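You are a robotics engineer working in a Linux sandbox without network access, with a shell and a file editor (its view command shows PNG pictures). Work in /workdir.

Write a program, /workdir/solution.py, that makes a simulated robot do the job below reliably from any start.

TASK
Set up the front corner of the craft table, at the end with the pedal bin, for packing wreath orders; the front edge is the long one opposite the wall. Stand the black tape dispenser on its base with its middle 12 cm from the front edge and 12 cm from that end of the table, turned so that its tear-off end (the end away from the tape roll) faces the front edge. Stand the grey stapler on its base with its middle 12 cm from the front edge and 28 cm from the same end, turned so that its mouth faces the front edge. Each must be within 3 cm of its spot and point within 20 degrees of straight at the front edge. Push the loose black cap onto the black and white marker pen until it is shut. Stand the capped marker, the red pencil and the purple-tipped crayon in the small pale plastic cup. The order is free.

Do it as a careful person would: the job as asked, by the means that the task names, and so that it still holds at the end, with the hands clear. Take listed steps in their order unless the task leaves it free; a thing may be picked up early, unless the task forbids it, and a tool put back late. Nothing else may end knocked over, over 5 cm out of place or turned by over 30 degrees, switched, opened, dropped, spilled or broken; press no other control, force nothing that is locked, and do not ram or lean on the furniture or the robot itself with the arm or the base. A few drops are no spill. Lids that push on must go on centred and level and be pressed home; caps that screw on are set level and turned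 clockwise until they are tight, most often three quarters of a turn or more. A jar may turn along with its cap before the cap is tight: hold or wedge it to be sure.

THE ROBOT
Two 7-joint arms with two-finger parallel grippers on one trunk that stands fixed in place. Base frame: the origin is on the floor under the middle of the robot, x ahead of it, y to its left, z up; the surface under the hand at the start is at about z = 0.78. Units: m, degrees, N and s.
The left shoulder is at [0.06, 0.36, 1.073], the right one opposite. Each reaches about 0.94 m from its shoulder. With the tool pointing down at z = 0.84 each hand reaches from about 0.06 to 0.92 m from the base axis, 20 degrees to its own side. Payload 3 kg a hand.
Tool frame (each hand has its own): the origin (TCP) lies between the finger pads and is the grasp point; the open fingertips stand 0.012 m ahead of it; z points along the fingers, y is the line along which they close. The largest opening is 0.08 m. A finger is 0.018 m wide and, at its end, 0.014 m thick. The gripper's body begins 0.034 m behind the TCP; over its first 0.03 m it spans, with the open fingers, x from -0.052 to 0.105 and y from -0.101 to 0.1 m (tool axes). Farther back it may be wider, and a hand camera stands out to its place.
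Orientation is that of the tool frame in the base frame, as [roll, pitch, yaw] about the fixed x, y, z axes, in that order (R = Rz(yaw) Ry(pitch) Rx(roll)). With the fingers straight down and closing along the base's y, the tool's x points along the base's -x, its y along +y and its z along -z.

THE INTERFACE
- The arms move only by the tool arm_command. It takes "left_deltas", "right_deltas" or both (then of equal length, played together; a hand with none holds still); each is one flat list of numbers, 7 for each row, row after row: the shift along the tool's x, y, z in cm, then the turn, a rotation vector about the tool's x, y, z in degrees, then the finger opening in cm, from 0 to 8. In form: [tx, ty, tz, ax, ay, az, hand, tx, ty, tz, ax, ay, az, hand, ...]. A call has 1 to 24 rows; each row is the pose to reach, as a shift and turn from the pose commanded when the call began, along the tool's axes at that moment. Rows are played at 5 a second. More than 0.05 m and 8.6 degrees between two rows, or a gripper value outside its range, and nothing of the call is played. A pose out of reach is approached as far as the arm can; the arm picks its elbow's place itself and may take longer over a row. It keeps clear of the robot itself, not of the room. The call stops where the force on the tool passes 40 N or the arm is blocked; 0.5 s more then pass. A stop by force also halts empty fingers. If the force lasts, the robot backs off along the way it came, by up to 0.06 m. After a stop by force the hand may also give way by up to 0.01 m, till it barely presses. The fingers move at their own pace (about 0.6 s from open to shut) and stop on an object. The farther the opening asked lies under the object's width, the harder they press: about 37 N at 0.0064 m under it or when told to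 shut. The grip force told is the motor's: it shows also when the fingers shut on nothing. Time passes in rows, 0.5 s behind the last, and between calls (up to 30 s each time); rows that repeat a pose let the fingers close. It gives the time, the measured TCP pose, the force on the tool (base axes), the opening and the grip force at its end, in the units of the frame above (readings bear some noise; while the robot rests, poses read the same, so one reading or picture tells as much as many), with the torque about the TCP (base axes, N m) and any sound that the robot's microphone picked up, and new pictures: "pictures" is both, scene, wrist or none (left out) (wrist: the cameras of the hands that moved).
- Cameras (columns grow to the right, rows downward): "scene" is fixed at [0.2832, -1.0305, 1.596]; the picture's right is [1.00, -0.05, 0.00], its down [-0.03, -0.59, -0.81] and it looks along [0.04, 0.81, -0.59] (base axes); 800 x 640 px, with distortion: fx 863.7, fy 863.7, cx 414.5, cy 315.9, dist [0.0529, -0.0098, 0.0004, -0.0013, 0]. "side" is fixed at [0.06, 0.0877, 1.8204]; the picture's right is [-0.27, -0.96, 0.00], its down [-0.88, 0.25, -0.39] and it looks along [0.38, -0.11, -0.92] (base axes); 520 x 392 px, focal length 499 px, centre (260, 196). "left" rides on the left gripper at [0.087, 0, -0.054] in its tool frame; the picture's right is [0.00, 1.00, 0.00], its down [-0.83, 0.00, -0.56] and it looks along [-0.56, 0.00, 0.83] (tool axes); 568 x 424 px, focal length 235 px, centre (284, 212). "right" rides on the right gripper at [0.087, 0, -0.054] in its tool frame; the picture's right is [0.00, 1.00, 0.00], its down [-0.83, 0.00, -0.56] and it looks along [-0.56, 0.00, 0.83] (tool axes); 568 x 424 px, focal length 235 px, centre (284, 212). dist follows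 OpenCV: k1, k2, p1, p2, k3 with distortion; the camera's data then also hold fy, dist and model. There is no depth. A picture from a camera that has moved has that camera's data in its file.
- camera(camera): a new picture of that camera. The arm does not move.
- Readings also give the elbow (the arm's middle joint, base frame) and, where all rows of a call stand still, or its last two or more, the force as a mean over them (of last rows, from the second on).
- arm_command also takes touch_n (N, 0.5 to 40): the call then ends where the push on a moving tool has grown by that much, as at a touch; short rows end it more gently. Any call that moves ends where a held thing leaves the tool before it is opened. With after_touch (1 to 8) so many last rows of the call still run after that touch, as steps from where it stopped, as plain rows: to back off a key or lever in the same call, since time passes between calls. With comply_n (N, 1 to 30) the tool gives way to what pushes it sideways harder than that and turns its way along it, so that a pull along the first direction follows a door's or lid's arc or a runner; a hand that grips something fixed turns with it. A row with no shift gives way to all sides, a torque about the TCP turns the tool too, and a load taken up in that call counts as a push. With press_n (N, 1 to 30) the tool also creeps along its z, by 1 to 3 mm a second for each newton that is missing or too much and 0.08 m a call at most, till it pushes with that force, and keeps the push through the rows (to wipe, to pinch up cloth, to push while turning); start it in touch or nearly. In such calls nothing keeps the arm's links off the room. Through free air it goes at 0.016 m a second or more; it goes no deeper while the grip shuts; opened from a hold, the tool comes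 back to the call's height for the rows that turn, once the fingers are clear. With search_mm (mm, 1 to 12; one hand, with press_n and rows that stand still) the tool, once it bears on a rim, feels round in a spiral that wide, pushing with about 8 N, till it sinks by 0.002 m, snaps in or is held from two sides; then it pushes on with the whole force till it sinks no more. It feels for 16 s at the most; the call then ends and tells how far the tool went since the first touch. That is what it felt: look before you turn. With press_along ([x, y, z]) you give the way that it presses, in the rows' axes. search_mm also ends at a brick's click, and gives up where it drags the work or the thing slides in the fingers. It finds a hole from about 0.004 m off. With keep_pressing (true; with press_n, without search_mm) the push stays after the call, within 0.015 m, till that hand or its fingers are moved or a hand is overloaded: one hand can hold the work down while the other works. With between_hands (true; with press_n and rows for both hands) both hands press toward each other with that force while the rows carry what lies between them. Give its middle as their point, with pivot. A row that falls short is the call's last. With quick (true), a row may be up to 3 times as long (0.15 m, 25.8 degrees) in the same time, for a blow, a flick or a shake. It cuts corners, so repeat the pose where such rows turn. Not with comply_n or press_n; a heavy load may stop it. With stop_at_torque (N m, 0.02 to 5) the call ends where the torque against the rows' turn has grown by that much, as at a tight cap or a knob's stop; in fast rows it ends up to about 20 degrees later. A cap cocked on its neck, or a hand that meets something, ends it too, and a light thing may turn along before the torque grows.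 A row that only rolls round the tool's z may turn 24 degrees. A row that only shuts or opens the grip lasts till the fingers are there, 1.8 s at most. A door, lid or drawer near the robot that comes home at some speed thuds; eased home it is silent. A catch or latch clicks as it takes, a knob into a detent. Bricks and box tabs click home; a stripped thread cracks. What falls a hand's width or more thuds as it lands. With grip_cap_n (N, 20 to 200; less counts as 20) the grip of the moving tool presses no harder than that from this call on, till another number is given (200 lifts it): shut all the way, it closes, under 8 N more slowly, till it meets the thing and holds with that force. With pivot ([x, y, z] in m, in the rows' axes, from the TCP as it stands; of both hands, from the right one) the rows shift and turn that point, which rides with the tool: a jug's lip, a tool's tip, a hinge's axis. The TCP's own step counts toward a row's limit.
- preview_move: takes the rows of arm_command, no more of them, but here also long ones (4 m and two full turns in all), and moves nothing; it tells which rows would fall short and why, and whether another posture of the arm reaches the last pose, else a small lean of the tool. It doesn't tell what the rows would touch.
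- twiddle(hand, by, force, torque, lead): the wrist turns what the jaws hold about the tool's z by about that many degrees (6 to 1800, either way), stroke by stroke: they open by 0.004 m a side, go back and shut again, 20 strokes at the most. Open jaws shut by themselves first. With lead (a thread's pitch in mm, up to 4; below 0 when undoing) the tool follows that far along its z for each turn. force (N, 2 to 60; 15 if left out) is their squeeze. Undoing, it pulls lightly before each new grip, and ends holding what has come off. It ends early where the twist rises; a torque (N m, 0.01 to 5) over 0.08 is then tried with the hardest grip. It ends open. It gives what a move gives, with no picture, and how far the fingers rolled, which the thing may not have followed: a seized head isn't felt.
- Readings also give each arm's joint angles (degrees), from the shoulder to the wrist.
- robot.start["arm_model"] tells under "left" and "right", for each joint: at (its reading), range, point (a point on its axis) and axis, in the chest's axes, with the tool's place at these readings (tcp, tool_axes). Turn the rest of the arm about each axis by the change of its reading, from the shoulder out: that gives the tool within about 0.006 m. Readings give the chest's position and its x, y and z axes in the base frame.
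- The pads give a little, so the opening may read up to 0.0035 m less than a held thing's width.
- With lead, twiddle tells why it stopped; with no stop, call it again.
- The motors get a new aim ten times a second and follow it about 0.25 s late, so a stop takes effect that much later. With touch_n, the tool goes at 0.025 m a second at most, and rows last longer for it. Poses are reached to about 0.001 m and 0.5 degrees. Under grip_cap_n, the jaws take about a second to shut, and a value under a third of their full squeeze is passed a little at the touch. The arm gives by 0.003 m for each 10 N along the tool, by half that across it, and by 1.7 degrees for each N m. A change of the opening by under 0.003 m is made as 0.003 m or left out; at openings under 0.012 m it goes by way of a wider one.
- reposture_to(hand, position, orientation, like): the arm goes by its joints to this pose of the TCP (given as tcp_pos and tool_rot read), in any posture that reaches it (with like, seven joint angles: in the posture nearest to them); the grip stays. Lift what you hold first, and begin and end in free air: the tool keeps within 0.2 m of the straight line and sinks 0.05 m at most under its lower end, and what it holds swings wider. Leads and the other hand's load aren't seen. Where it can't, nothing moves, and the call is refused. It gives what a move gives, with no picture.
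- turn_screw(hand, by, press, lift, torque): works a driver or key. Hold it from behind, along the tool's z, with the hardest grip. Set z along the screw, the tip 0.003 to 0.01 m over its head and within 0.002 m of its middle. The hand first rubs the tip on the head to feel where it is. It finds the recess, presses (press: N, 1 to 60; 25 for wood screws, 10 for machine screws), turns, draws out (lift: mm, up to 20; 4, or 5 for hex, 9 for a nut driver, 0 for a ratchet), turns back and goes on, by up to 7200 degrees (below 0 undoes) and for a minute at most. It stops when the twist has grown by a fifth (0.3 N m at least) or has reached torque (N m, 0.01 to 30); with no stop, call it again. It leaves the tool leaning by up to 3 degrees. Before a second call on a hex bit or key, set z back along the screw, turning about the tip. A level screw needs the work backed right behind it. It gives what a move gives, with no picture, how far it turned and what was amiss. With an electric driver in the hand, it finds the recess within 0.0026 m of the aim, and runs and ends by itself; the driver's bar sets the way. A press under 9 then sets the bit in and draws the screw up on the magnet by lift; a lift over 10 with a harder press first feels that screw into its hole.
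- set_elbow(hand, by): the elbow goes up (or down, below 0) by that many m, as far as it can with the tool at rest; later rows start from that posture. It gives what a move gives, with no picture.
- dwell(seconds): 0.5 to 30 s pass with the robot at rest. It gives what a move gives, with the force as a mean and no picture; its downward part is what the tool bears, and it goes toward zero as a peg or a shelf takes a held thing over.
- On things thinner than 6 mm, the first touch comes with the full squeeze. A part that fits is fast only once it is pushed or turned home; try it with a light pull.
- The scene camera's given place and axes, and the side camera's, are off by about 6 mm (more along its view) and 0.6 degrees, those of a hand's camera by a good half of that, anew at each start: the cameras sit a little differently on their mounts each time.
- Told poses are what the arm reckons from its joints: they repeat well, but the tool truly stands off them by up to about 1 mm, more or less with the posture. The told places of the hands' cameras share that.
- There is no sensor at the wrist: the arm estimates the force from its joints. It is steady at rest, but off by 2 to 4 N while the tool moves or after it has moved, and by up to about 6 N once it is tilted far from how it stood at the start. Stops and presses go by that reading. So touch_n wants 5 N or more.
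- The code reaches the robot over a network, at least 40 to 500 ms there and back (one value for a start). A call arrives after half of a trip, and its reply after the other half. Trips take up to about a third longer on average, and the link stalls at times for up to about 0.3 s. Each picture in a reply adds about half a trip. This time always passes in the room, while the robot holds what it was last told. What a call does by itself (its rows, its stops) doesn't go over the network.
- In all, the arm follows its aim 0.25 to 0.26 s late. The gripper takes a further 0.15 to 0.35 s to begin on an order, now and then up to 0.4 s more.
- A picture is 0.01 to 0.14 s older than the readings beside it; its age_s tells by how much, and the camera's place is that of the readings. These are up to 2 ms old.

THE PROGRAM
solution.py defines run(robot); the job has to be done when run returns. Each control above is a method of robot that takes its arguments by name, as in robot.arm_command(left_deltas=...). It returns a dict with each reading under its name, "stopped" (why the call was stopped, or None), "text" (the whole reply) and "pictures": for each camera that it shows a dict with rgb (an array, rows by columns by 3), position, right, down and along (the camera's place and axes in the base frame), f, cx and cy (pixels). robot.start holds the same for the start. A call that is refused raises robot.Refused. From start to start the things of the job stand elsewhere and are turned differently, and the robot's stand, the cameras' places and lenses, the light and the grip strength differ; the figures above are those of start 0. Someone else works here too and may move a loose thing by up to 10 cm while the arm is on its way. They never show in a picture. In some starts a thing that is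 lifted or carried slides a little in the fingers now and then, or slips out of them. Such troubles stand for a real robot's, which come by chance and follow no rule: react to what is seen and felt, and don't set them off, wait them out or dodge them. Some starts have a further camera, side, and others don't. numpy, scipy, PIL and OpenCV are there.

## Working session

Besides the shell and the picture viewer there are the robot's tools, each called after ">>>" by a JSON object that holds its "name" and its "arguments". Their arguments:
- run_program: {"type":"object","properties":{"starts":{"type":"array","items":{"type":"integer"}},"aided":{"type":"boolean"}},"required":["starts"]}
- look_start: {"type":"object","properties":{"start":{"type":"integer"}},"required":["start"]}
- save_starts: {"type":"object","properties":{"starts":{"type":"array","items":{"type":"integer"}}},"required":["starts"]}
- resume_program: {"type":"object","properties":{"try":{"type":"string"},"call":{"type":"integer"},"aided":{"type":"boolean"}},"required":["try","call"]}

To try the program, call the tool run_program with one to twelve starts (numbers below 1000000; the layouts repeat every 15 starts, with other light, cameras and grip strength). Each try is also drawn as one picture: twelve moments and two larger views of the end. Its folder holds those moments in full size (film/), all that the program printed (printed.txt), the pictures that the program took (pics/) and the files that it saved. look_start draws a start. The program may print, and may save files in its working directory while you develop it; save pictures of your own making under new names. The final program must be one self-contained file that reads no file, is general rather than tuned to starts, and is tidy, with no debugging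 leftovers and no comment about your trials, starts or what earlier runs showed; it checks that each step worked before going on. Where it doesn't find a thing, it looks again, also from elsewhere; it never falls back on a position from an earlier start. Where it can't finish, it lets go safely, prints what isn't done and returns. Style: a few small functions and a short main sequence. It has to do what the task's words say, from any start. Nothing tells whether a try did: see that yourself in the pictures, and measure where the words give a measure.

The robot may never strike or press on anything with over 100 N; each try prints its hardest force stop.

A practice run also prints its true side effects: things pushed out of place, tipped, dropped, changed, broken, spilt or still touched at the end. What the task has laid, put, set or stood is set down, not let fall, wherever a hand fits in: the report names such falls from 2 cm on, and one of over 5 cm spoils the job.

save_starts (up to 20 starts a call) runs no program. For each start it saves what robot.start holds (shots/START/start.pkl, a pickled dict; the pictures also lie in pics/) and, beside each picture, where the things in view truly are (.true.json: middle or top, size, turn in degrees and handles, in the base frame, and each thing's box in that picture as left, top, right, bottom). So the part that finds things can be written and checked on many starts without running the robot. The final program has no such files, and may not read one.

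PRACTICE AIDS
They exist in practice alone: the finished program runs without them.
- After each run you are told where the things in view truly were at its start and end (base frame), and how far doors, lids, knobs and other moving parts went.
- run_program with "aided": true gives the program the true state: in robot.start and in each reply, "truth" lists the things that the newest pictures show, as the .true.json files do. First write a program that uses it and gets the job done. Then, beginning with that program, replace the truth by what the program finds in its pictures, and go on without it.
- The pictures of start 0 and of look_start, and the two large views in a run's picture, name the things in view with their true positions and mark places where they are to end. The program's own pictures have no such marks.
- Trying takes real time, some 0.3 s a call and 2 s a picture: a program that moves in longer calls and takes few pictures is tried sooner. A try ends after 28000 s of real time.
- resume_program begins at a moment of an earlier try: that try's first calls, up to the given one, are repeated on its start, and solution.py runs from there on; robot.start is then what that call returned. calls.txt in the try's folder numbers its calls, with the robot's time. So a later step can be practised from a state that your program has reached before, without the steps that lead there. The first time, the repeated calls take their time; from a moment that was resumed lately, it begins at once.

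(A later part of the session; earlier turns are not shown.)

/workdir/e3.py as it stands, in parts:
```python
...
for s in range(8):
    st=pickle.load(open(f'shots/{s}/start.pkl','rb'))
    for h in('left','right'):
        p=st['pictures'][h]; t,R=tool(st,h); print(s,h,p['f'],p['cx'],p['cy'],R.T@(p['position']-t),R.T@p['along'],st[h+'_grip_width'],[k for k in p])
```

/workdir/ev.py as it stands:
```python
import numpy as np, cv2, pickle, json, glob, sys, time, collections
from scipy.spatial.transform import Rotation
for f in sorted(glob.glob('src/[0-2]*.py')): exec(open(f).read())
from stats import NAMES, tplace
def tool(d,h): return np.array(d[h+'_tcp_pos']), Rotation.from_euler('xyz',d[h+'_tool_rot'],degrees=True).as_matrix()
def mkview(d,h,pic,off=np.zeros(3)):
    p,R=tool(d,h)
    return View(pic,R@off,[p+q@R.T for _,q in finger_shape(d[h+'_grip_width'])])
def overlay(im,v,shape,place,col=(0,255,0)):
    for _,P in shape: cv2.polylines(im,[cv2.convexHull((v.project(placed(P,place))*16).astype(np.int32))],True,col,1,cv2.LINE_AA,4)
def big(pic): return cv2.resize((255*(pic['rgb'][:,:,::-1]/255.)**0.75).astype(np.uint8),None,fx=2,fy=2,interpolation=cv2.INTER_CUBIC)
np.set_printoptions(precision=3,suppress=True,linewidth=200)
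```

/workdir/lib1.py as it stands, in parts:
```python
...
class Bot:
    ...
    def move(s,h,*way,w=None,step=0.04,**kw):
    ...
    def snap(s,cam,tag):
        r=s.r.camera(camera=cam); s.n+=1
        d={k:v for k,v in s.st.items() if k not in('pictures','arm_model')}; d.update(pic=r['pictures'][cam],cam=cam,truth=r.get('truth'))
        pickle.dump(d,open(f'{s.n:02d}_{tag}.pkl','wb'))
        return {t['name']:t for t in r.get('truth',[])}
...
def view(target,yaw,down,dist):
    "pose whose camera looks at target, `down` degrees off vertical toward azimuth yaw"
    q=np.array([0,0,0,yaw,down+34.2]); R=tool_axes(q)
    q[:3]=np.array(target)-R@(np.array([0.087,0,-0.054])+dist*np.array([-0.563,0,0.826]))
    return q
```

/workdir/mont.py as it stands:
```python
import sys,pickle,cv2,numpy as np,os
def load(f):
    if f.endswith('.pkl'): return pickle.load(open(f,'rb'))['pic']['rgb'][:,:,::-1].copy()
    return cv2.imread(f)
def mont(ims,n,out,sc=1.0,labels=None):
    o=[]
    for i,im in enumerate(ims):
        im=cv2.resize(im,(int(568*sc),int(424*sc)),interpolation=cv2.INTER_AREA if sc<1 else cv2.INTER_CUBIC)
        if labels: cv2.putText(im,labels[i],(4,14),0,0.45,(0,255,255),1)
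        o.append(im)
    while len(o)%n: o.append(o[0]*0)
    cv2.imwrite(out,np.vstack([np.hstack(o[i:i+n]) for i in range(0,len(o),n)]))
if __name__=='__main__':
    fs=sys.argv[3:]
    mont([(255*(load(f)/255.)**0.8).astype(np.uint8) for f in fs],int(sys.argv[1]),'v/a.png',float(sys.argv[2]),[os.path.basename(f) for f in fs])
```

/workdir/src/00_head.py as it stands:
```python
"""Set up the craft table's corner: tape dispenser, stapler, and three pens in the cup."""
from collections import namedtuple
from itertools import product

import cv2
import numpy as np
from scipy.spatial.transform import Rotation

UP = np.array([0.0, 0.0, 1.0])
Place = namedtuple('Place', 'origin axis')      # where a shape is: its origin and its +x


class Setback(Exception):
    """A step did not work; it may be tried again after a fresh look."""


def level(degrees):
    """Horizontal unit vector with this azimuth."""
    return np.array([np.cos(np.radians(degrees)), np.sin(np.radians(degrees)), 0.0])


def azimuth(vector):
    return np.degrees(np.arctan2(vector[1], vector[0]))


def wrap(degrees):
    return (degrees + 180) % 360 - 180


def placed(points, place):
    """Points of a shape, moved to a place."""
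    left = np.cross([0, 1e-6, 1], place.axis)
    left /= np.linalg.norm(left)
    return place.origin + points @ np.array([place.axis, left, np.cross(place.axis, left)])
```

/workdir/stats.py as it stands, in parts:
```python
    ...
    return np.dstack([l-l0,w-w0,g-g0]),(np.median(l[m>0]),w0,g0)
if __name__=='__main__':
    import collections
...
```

View /workdir/v/a.png

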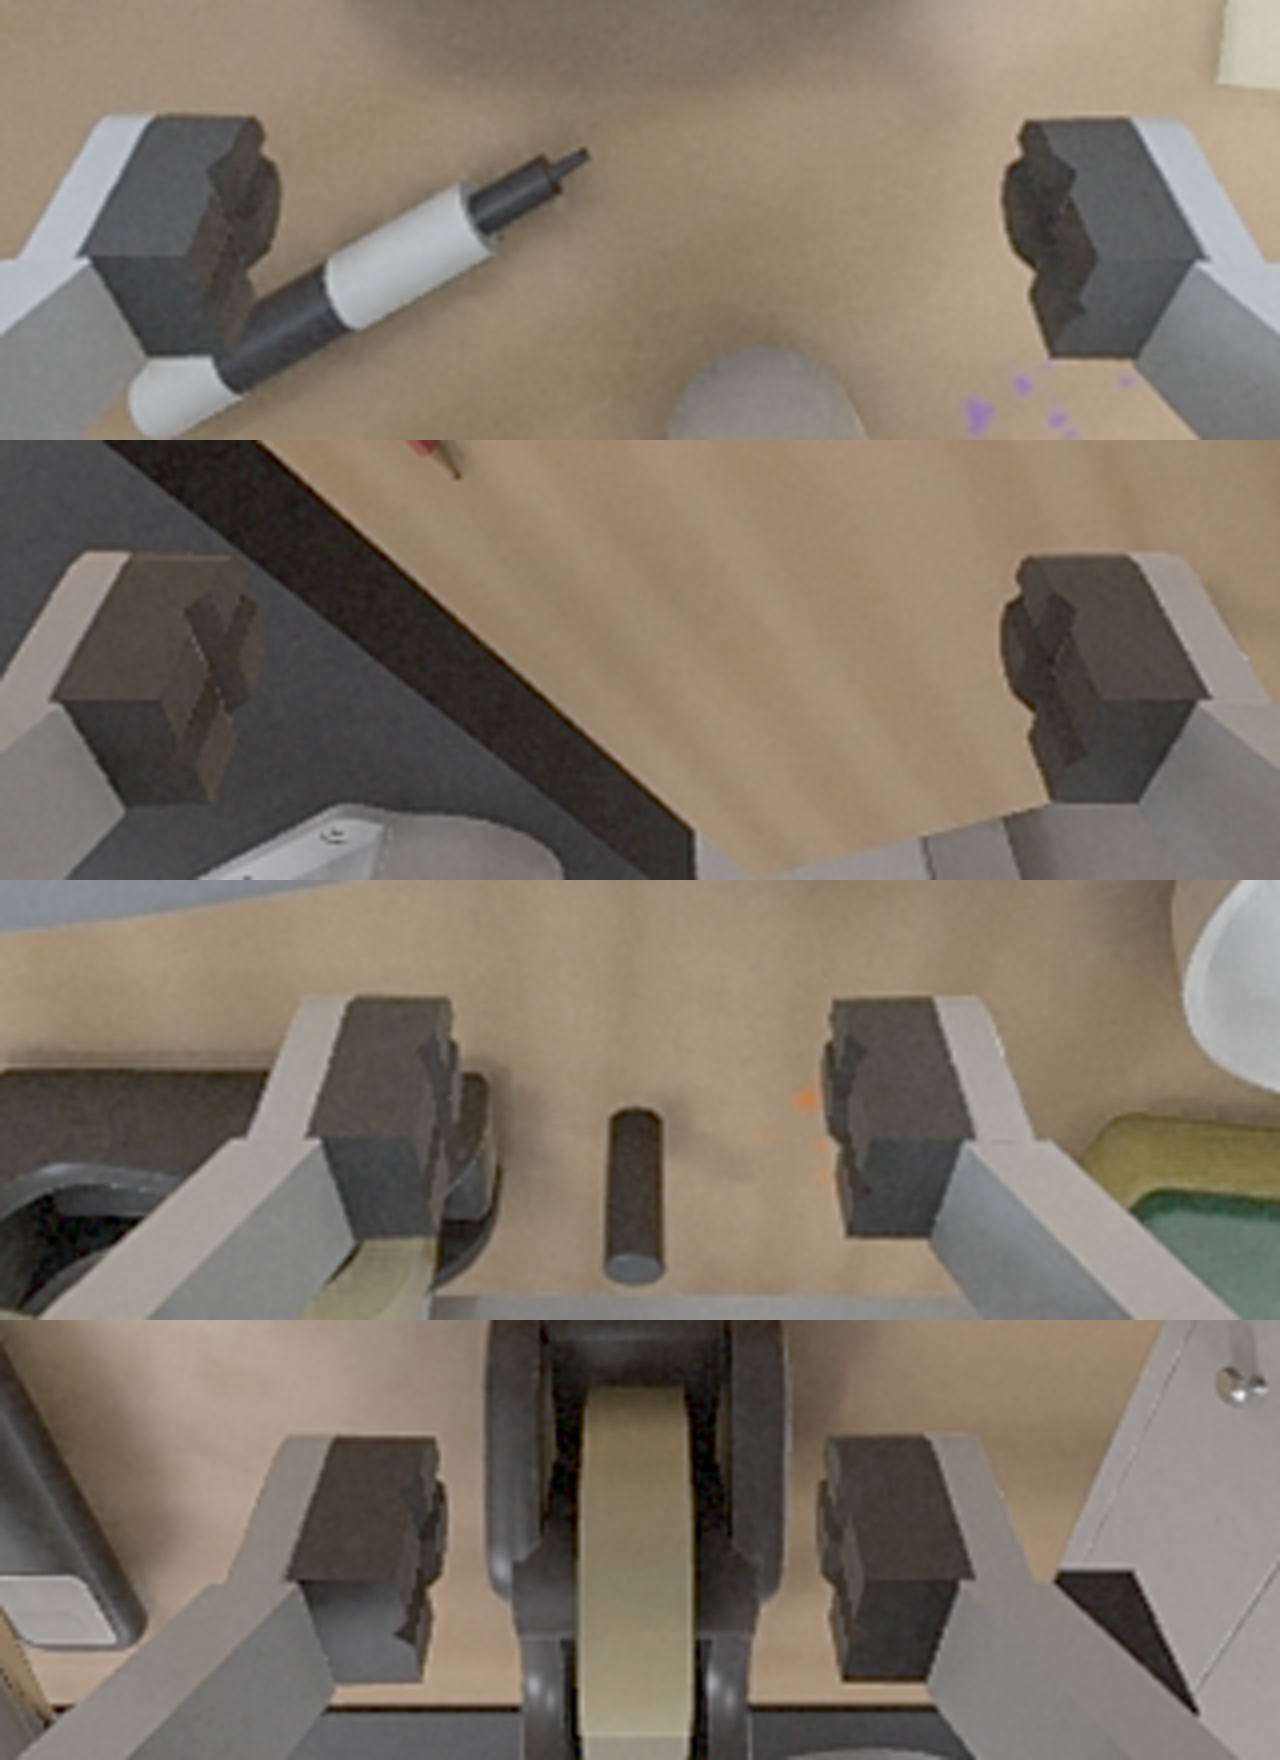

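```bash
cd /workdir; cat > e4.py <<'E'
exec(open('ev.py').read())
from scipy.ndimage import map_coordinates
from scipy.optimize import minimize
def edge_points(P,half):
    P=np.array(P,float)
    line=np.vstack([np.linspace(a,b,12)[2:-2] for a,b in zip(P,P[1:])]); way=np.repeat(np.diff(P,axis=0),8,0)
    return np.vstack([(line+[0,half,0])*[1,s,1] for s in(1,-1)])/1000, np.vstack([way*[1,s,1]*s for s in(1,-1)])/1000
def prep(d,h,pic):
    p,R=tool(d,h); A=np.array([pic['right'],pic['down'],pic['along']])@R; o=R.T@(pic['position']-p)
    return cv2.GaussianBlur(np.log(pic['rgb'].astype(np.float32).mean(2)+6),(0,0),0.8),A,o,pic['f'],np.array([pic['cx'],pic['cy']])-.5,500*d[h+'_grip_width']
def score(C,P,shifts,gap=1.0):
    L,A,o,f,c,half=C; pts,way=edge_points(P,half)
    def pr(q): s=q@A.T; return c+f*s[...,:2]/s[...,2:]
    t=pr(pts+0.01*way-o)-pr(pts-o); n=np.c_[t[:,1],-t[:,0]]/np.linalg.norm(t,axis=1)[:,None]
    px=pr(pts-o-shifts[:,None])
    g=lambda q: map_coordinates(L,[q[...,1],q[...,0]],order=1)
    return np.tanh((g(px+gap*n)-g(px-gap*n))/0.5).mean(1)
def fit(C,P):
    best=np.zeros(3)
    for step,gap in((0.001,2),(0.0002,1)):
        S=best+step*np.array(list(product(range(-7,8),repeat=3)))
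        sc=score(C,P,S,gap); best=S[sc.argmax()]
    return best,sc.max()
P=[(8.5,1,12),(8.5,10.5,12),(8.5,10.5,-4),(-8.5,10.5,-4),(-8.5,2,-4)]
if __name__=='__main__':
    Cs=[]
    for s in range(20):
        st=pickle.load(open(f'shots/{s}/start.pkl','rb'))
        for h in('left','right'): Cs.append(prep(st,h,st['pictures'][h]))
    def mk(v): return [(v[0],v[1]-9,v[2]),(v[0],v[1],v[2]),(v[0],v[3],v[4]),(v[5],v[6],v[4]),(v[5],v[6]-8,v[4])]
    v=np.array([8.5,10.5,12,10.5,-4,-8.5,10.5])
    for it in range(3):
        F=[fit(C,mk(v)) for C in Cs]; O=np.array([f[0] for f in F]); print(v,'mean',O.mean(0)*1000,'sd',O.std(0)*1000,'score',np.percentile([f[1] for f in F],[0,50,100]))
        O=O-O.mean(0)
        r=minimize(lambda v:-np.mean([score(C,mk([8.5,*v]),o[None],1.5 if it<1 else 1) for C,o in zip(Cs,O)]),v[1:],method='Powell'); v[1:]=r.x
    print(mk(v.round(2))); print((np.array([f[0] for f in F])*1000).T); print(np.linalg.norm(O,axis=1)*1000)
    for f in sorted(glob.glob('runs/00[34]_start0/*.pkl')):
        d=pickle.load(open(f,'rb')); h=d['cam']
        if h in('left','right'): o,s=fit(prep(d,h,d['pic']),mk(v)); print(f[-18:],h,d[h+'_grip_width'],o*1000,round(s,2))
E
time python3 e4.py
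```

```text
[ 8.5 10.5 12.  10.5 -4.  -8.5 10.5] mean [1.675 0.22  0.86 ] sd [2.974 2.166 3.919] score [0.426 0.714 0.786]
[  8.5     9.711   9.599   9.895  -4.605 -10.992   9.932] mean [-0.145  0.2    0.125] sd [2.946 2.079 3.923] score [0.537 0.858 0.962]
[  8.5     9.871   9.538  10.002  -4.635 -11.015   9.927] mean [-0.06   0.185  0.04 ] sd [2.91  2.075 3.899] score [0.537 0.856 0.963]
[(np.float64(8.5), np.float64(0.8699999999999992), np.float64(9.52)), (np.float64(8.5), np.float64(9.87), np.float64(9.52)), (np.float64(8.5), np.float64(10.01), np.float64(-4.64)), (np.float64(-11.02), np.float64(9.94), np.float64(-4.64)), (np.float64(-11.02), np.float64(1.9399999999999995), np.float64(-4.64))]
[[ 0.2 -2.  -0.4 -1.4 -0.4  3.   2.2 -1.6  5.2 -3.   4.2  2.4  0.4  0.8 -1.8 -1.2 -5.   3.4  0.4  0.4 -1.2 -2.2  4.2 -1.6  5.6 -4.8 -1.6  4.8 -4.4 -3.6 -1.   0.4 -5.6 -3.8 -2.2  0.4  2.6  0.6  3.8
   1.4]
 [ 0.6 -0.2  3.4  3.2 -0.4 -0.2  0.4 -2.4 -3.   4.2  0.4  2.4 -0.2 -5.6  0.   0.2 -0.6  3.2  0.8  3.4 -1.8 -1.  -0.6  1.   1.6  2.   2.   2.  -2.8  0.8 -2.8 -2.   2.  -3.2  0.  -1.2  1.4  0.6  0.
  -0.2]
 [ 1.   2.2  1.8 -2.8 -0.2 -1.4 -1.   1.   0.2 -0.2 -6.8 -2.8 -0.8 -1.4 -1.2  1.6  4.2 -8.2  4.   1.8  4.2 -2.4 -7.4 -8.2 -4.4  3.6  0.  -4.2  4.6  1.6  4.   5.6  7.6  2.6  4.2 -1.6  2.2  5.6 -1.2
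  -5.8]]
[1.078 2.929 3.681 4.353 0.718 3.404 2.497 3.158 6.151 4.982 8.061 4.362 1.032 6.023 2.145 1.932 6.506 9.432 4.034 3.694 4.748 3.455 8.609 8.422 7.332 6.2   2.381 6.7   6.967 3.917 5.047 5.992 9.547
 5.657 4.682 2.195 3.636 5.614 4.059 6.032]
t0/01_top_tape.pkl left 0.0801 [0.4 0.6 1.2] 0.9
02_top_stapler.pkl left 0.0801 [-0.2  0.4  0.8] 0.86
/03_top_crayon.pkl left 0.0801 [-0.2  0.   1. ] 0.81
/04_top_pencil.pkl left 0.0801 [-0.4  0.2  1.2] 0.88
t0/05_top_glue.pkl left 0.0801 [-0.8  0.8  0.6] 0.91
/06_top_marker.pkl left 0.0801 [-0.6  0.8  1.6] 0.74
0/07_side_disp.pkl left 0.0801 [0.6 0.  0.6] 0.74
0/08_side_stap.pkl left 0.0801 [ 0.4 -0.6  0.8] 0.72
t0/09_pre_disp.pkl right 0.0801 [-2.6  1.   2. ] 0.76
0/10_held_disp.pkl right 0.0579 [-2.8  1.   1.8] 0.81
t0/11_put_disp.pkl right 0.0799 [-1.8  0.   2.2] 0.92
t0/12_pre_stap.pkl left 0.0801 [0.8 0.  1. ] 0.85
0/13_held_stap.pkl left 0.0352 [ 1.4 -0.6  0.6] 0.54
t0/14_put_stap.pkl left 0.0801 [0.  0.2 0.8] 0.91
/01_pre_marker.pkl left 0.04 [ 1.4 -0.4  0. ] 0.86
02_grip_marker.pkl left 0.0169 [ 3.8  0.  -1. ] 0.57
03_held_marker.pkl left 0.0169 [ 1.4 -0.6 -0.6] 0.72
rt0/04_pre_cap.pkl right 0.0398 [-1.6  1.6  1.4] 0.84
t0/05_grip_cap.pkl right 0.0176 [ 0.4  1.8 -0.4] 0.64
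t0/06_held_cap.pkl right 0.0176 [0.2 2.  0.2] 0.68
04_start0/07_A.pkl left 0.0169 [ 2.4 -0.6 -1. ] 0.75
04_start0/08_B.pkl right 0.0176 [0.8 0.6 0. ] 0.66
04_start0/10_A.pkl left 0.0169 [ 2.4 -0.4 -1.4] 0.74
04_start0/11_A.pkl left 0.0169 [ 1.8 -0.4 -1.2] 0.74
04_start0/12_B.pkl right 0.0176 [ 1.   1.2 -1.2] 0.62
real	0m13.364s
user	0m12.587s
sys	0m0.810s
```

```bash
cd /workdir; cat > e5.py <<'E'
exec(open('ev.py').read())
np.set_printoptions(precision=2)
A=[]
for f in sorted(glob.glob('runs/00[34]_start0/*.pkl')):
    d=pickle.load(open(f,'rb')); h=d['cam']
    if h in('left','right'):
        p=d['pic']; t,R=tool(d,h); print(f[-18:],h,R.T@(p['position']-t)*1000,R.T@p['along']*1000,R.T@p['right']*1000)
for s in range(20):
    st=pickle.load(open(f'shots/{s}/start.pkl','rb'))
    for h in('left','right'):
        p=st['pictures'][h]; t,R=tool(st,h); A.append(np.r_[R.T@(p['position']-t),R.T@p['along'],R.T@p['right']]*1000)
print(np.mean(A,0),np.std(A,0))
E
python3 e5.py
```

```text
t0/01_top_tape.pkl left [ 86.27  -0.86 -53.93] [-564.28   -0.19  825.59] [  0.76 999.99   0.76]
02_top_stapler.pkl left [ 86.71  -0.83 -53.9 ] [-561.74    2.9   827.32] [  -0.26 1000.02   -3.73]
/03_top_crayon.pkl left [ 87.32  -0.02 -53.84] [-564.3    -2.42  825.58] [  -0.57 1000.      2.54]
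/04_top_pencil.pkl left [ 86.82  -0.21 -54.07] [-562.16   -1.09  827.05] [   0.45 1000.01    1.63]
t0/05_top_glue.pkl left [ 87.38  -1.04 -53.52] [-562.62   -0.37  826.73] [  -0.45 1000.01    0.13]
/06_top_marker.pkl left [ 87.1   -0.71 -54.44] [-562.82   -2.07  826.61] [  -1.46 1000.02    1.51]
0/07_side_disp.pkl left [ 85.82  -0.24 -53.54] [-561.57    0.34  827.38] [  -1.28 1000.03   -1.2 ]
0/08_side_stap.pkl left [ 86.2    0.6  -53.93] [-561.31   -0.41  827.61] [  -0.25 1000.03    0.37]
t0/09_pre_disp.pkl right [ 87.13   0.21 -53.55] [-560.38   -0.97  828.28] [  -2.79 1000.     -0.8 ]
0/10_held_disp.pkl right [ 87.63  -0.13 -53.77] [-560.79    0.59  827.93] [   0.25 1000.     -0.5 ]
t0/11_put_disp.pkl right [ 86.11   0.75 -53.85] [-561.06    0.28  827.78] [  -0.06 1000.     -0.4 ]
t0/12_pre_stap.pkl left [ 86.1  -0.4 -54. ] [-561.8     2.06  827.3 ] [  3.89 999.99   0.1 ]
0/13_held_stap.pkl left [ 86.5    0.4  -54.45] [-562.74    0.94  826.62] [   0.4  1000.     -0.84]
t0/14_put_stap.pkl left [ 86.51  -0.39 -53.65] [-563.06    0.37  826.48] [  -0.49 1000.     -0.74]
/01_pre_marker.pkl left [ 86.4   -0.04 -53.9 ] [-561.8     1.97  827.2 ] [   2.15 1000.     -0.89]
02_grip_marker.pkl left [ 86.1   -0.06 -53.8 ] [-562.51    0.53  826.81] [  -0.75 1000.01   -1.11]
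03_held_marker.pkl left [ 87.     0.01 -53.52] [-562.46    0.84  826.76] [  -1.41 1000.     -2.03]
rt0/04_pre_cap.pkl right [ 87.1  -0.6 -53.7] [-560.6   -0.4  828.1] [   0.1 1000.     0.6]
t0/05_grip_cap.pkl right [ 86.79  -0.9  -53.55] [-561.84   -0.8   827.12] [  -0.3 1000.     0.8]
t0/06_held_cap.pkl right [ 86.9  -0.9 -53.7] [-561.    -0.9  827.9] [  -0.3 1000.     1. ]
04_start0/07_A.pkl left [ 87.07   0.36 -53.87] [-562.11   -0.43  826.97] [  -0.32 1000.      0.24]
04_start0/08_B.pkl right [ 85.75  -0.07 -52.62] [-562.62    1.17  826.68] [   0.65 1000.02   -0.97]
04_start0/10_A.pkl left [ 87.14   0.32 -53.52] [-562.18   -0.76  827.04] [   0.2  1000.      1.05]
04_start0/11_A.pkl left [ 87.43   0.18 -53.44] [-562.41   -1.19  826.79] [  -0.63 1000.04    1.03]
04_start0/12_B.pkl right [ 86.25  -0.33 -52.87] [-562.03   -0.93  827.07] [ -0.13 999.97   0.99]
[  86.6    -0.01  -53.7  -562.02   -0.33  827.13   -0.4  1000.      0.12] [0.46 0.59 0.3  0.78 0.94 0.53 0.96 0.   1.1 ]
```

```bash
cd /workdir
python3 mont.py 3 0.95 runs/007_start0/{01,02,04,05,06,08,10,11,15}*.pkl runs/004_start0/{03,06,07}*.pkl
```

```text
(no output)
```

View /workdir/v/a.png

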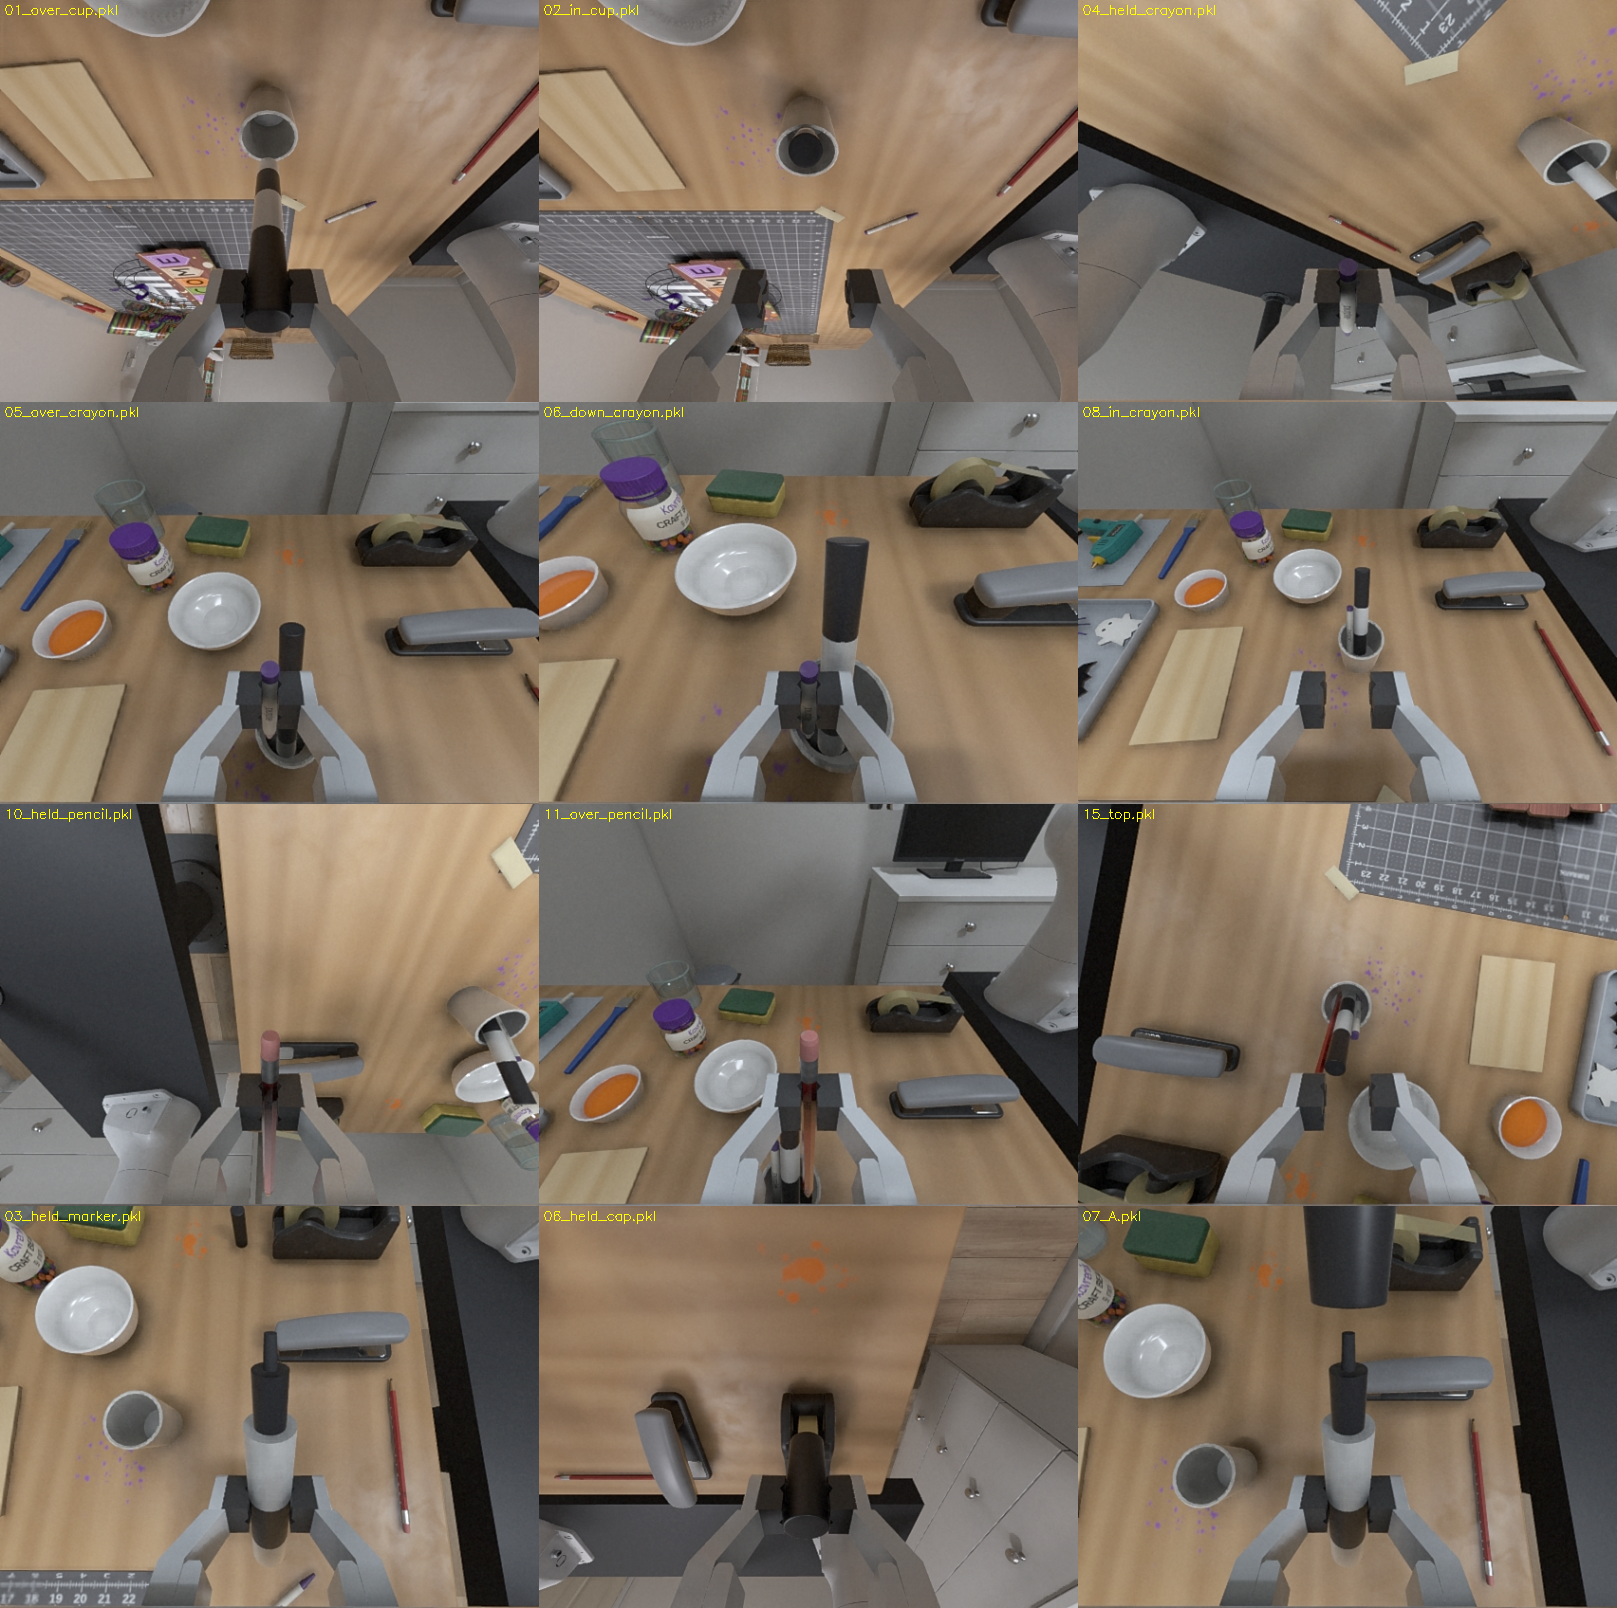

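```bash
cd /workdir; cat > src/30_reach.py <<'E'


# ---------------------------------------------------------------- reaching
# A pose is (x, y, z, yaw, pitch). At pitch 0 the fingers point down and the camera stands on the
# side that yaw points to; a positive pitch tips the fingers toward that side.

def tool_axes(poses):
    """Rotation matrices of poses: their columns are the tool's x, y and z."""
    yaw, pitch = np.moveaxis(np.radians(np.asarray(poses, float)[..., 3:]), -1, 0)
    c, s, cp, sp = np.cos(yaw), np.sin(yaw), np.cos(pitch), np.sin(pitch)
    return np.stack([np.stack(axis, -1) for axis in
                     ([cp * c, cp * s, sp], [s, -c, 0 * c], [sp * c, sp * s, -cp])], -1)


def pose_with(point, target, yaw, pitch):
    """The pose that brings a point of the tool frame to a target."""
    return np.array([*(target - tool_axes([0, 0, 0, yaw, pitch]) @ point), yaw, pitch])


def view_pose(target, yaw, tilt, distance):
    """The pose from which the camera looks at a target, tilted from the vertical toward yaw."""
    return pose_with(CAMERA + distance * CAMERA_AXES[2], target, yaw, tilt + 34.2)


def raised(pose, by):
    return pose + [0, 0, by, 0, 0]


class Arm:
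    """An arm's kinematics."""

    def __init__(self, start, name):
        model, chest = start['arm_model'][name], np.array(start['chest position'])
        self.side = 1 if name == 'left' else -1
        self.at, self.axes, self.tool = np.array(model['at']), np.array(model['axis']), np.transpose(model['tool_axes'])
        self.points, self.tcp = chest + model['point'], chest + model['tcp']
        self.low, self.high = np.transpose(model['range'])

    def forward(self, joints):
        """Tool positions, tool axes and Jacobians for rows of joint angles."""
        turn, shift, axes, points = np.eye(3)[None].repeat(len(joints), 0), 0, [], []
        for axis, point, angle in zip(self.axes, self.points, np.radians(joints - self.at).T):
            axes.append(turn @ axis)
            points.append(turn @ point + shift)
            turn = turn @ Rotation.from_rotvec(np.outer(angle, axis)).as_matrix()
            shift = points[-1] - turn @ point
        tcp, axes = turn @ self.tcp + shift, np.stack(axes, 1)
        jacobian = np.concatenate([np.cross(axes, tcp[:, None] - np.stack(points, 1)), 0.3 * axes], 2)
        return tcp, turn @ self.tool, jacobian.transpose(0, 2, 1)

    def polar(self, poses):
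        """Poses as (radius, bearing, z, roll, pitch) about the shoulder, the roll within the wrist's range."""
        x, y = (poses[..., :2] - self.points[0, :2]).T
        bearing, middle = np.degrees(np.arctan2(y, x)), 180 - 45 * self.side
        return np.stack([np.hypot(x, y), bearing, poses[..., 2],
                         middle + wrap(poses[..., 3] - bearing - middle), poses[..., 4]], -1)

    def sweep(self, start, end):
        """Poses along the way that swings round the shoulder from one pose to another."""
        radius, bearing, z, roll, pitch = np.linspace(self.polar(start), self.polar(end), 30).T
        return np.c_[self.points[0, :2] + radius[:, None] * level(bearing)[..., :2], z, bearing + roll, pitch]

    def solve(self, poses):
        """Joint angles for poses, and the degrees that they keep from the limits (negative: out of reach)."""
        _, bearing, _, roll, _ = self.polar(poses).T
        joints = np.tile([0.0, 10, 0, 130, 0, 40, 0], (len(poses), 1))
        joints[:, 0], joints[:, 6] = -self.side * bearing, self.side * (roll - 180)
        for step in range(60):
            aims = poses * [1, 1, 1, 1, min(1, step / 20)]
            tcp, axes, jacobian = self.forward(joints)
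            twist = Rotation.from_matrix(tool_axes(aims) @ axes.transpose(0, 2, 1)).as_rotvec()
            error = np.hstack([aims[:, :3] - tcp, 0.3 * twist])
            ease = -0.3 * ((2 * joints - self.low - self.high) / (self.high - self.low)) ** 7
            ease[:, 2] -= 0.002 * joints[:, 2]
            transposed = jacobian.transpose(0, 2, 1)
            change = np.degrees(ease + (transposed @ np.linalg.solve(
                jacobian @ transposed + 1e-4 * np.eye(6), error[..., None] - jacobian @ ease[..., None]))[..., 0])
            joints = np.clip(joints + change / np.maximum(1, abs(change).max(1, keepdims=True) / 12), self.low, self.high)
        room = np.minimum(joints - self.low, self.high - joints)
        room[:, 3] = np.minimum(joints[:, 3] - 35, 3 * (self.high[3] - joints[:, 3]))
        return joints, np.where(np.linalg.norm(error, axis=1) < 0.003, room.min(1), -99)
E
python3 - <<'E'
import re
p='/workdir/src/00_head.py'; s=open(p).read()
s=s.replace("""    return np.array([np.cos(np.radians(degrees)), np.sin(np.radians(degrees)), 0.0])""","""    angle = np.radians(degrees)
    return np.stack([np.cos(angle), np.sin(angle), 0 * angle], -1)""")
s=s.replace("UP = np.array([0.0, 0.0, 1.0])\n","""UP = np.array([0.0, 0.0, 1.0])
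CAMERA = np.array([0.0866, 0, -0.0537])         # a hand camera's nominal place and axes in the tool frame
CAMERA_AXES = np.array([[0, 1, 0], [-0.8271, 0, -0.562], [-0.562, 0, 0.8271]])
""")
open(p,'w').write(s)
E
cat > exp_survey.py <<'E'

def run(robot):
    b=Bot(robot)
    for h,sd in(('right',-1),('left',1)):
        for i,(x,y) in enumerate(((0.33,0.28),(0.47,0.24),(0.61,0.20))):
            q=view([x+0.38*np.tan(np.radians(14)),sd*y,0.78],180,-14,0.39)
            b.move(h,q); b.snap(h,f'{h}{i}')
        print(h,b.st[h+'_joint angles'])
        b.move(h,[0.4,sd*0.52,1.15,180,0])
E
cat lib1.py exp_survey.py > solution.py
cat > e6.py <<'E'
exec(open('ev.py').read()); exec(open('src/30_reach.py').read())
st=pickle.load(open('shots/0/start.pkl','rb'))
for h,sd in(('right',-1),('left',1)):
    A=Arm(st,h); ps=np.array([view_pose([x+0.38*np.tan(np.radians(14)),sd*y,0.78],180,-14,0.39) for x,y in((0.33,0.28),(0.47,0.24),(0.61,0.20))]+[[0.4,sd*0.52,1.15,180,0]])
    print(ps); print(*A.solve(ps)); print(A.low,A.high)
E
python3 e6.py
```

```text
[[  0.393  -0.28    1.078 180.     20.2  ]
 [  0.533  -0.24    1.078 180.     20.2  ]
 [  0.673  -0.2     1.078 180.     20.2  ]
 [  0.4    -0.52    1.15  180.      0.   ]]
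[[ 11.459 -23.765  -0.197 139.63    3.822  83.992  10.228]
 [ 12.527   1.604  -0.069 112.95    4.293  85.227  11.357]
 [ 13.068  29.517  -0.     73.41    4.513  96.778  12.826]
 [-25.228 -33.209  -0.001 139.085   0.003  74.13  -25.229]] [75.235 77.95  38.41  65.791]
[-164.  -99. -164.    6. -164.  -33. -209.] [164.  99. 164. 174. 164. 179. 119.]
[[  0.393   0.28    1.078 180.     20.2  ]
 [  0.533   0.24    1.078 180.     20.2  ]
 [  0.673   0.2     1.078 180.     20.2  ]
 [  0.4     0.52    1.15  180.      0.   ]]
[[ 11.521 -23.753  -0.198 139.621   3.836  83.982  10.277]
 [ 12.575   1.612  -0.069 112.937   4.301  85.224  11.393]
 [ 13.108  29.528  -0.     73.384   4.519  96.786  12.856]
 [-25.171 -33.241  -0.001 139.11   -0.003  74.133 -25.179]] [75.247 77.937 38.384 65.759]
[-164.  -99. -164.    6. -164.  -33. -209.] [164.  99. 164. 174. 164. 179. 119.]
```

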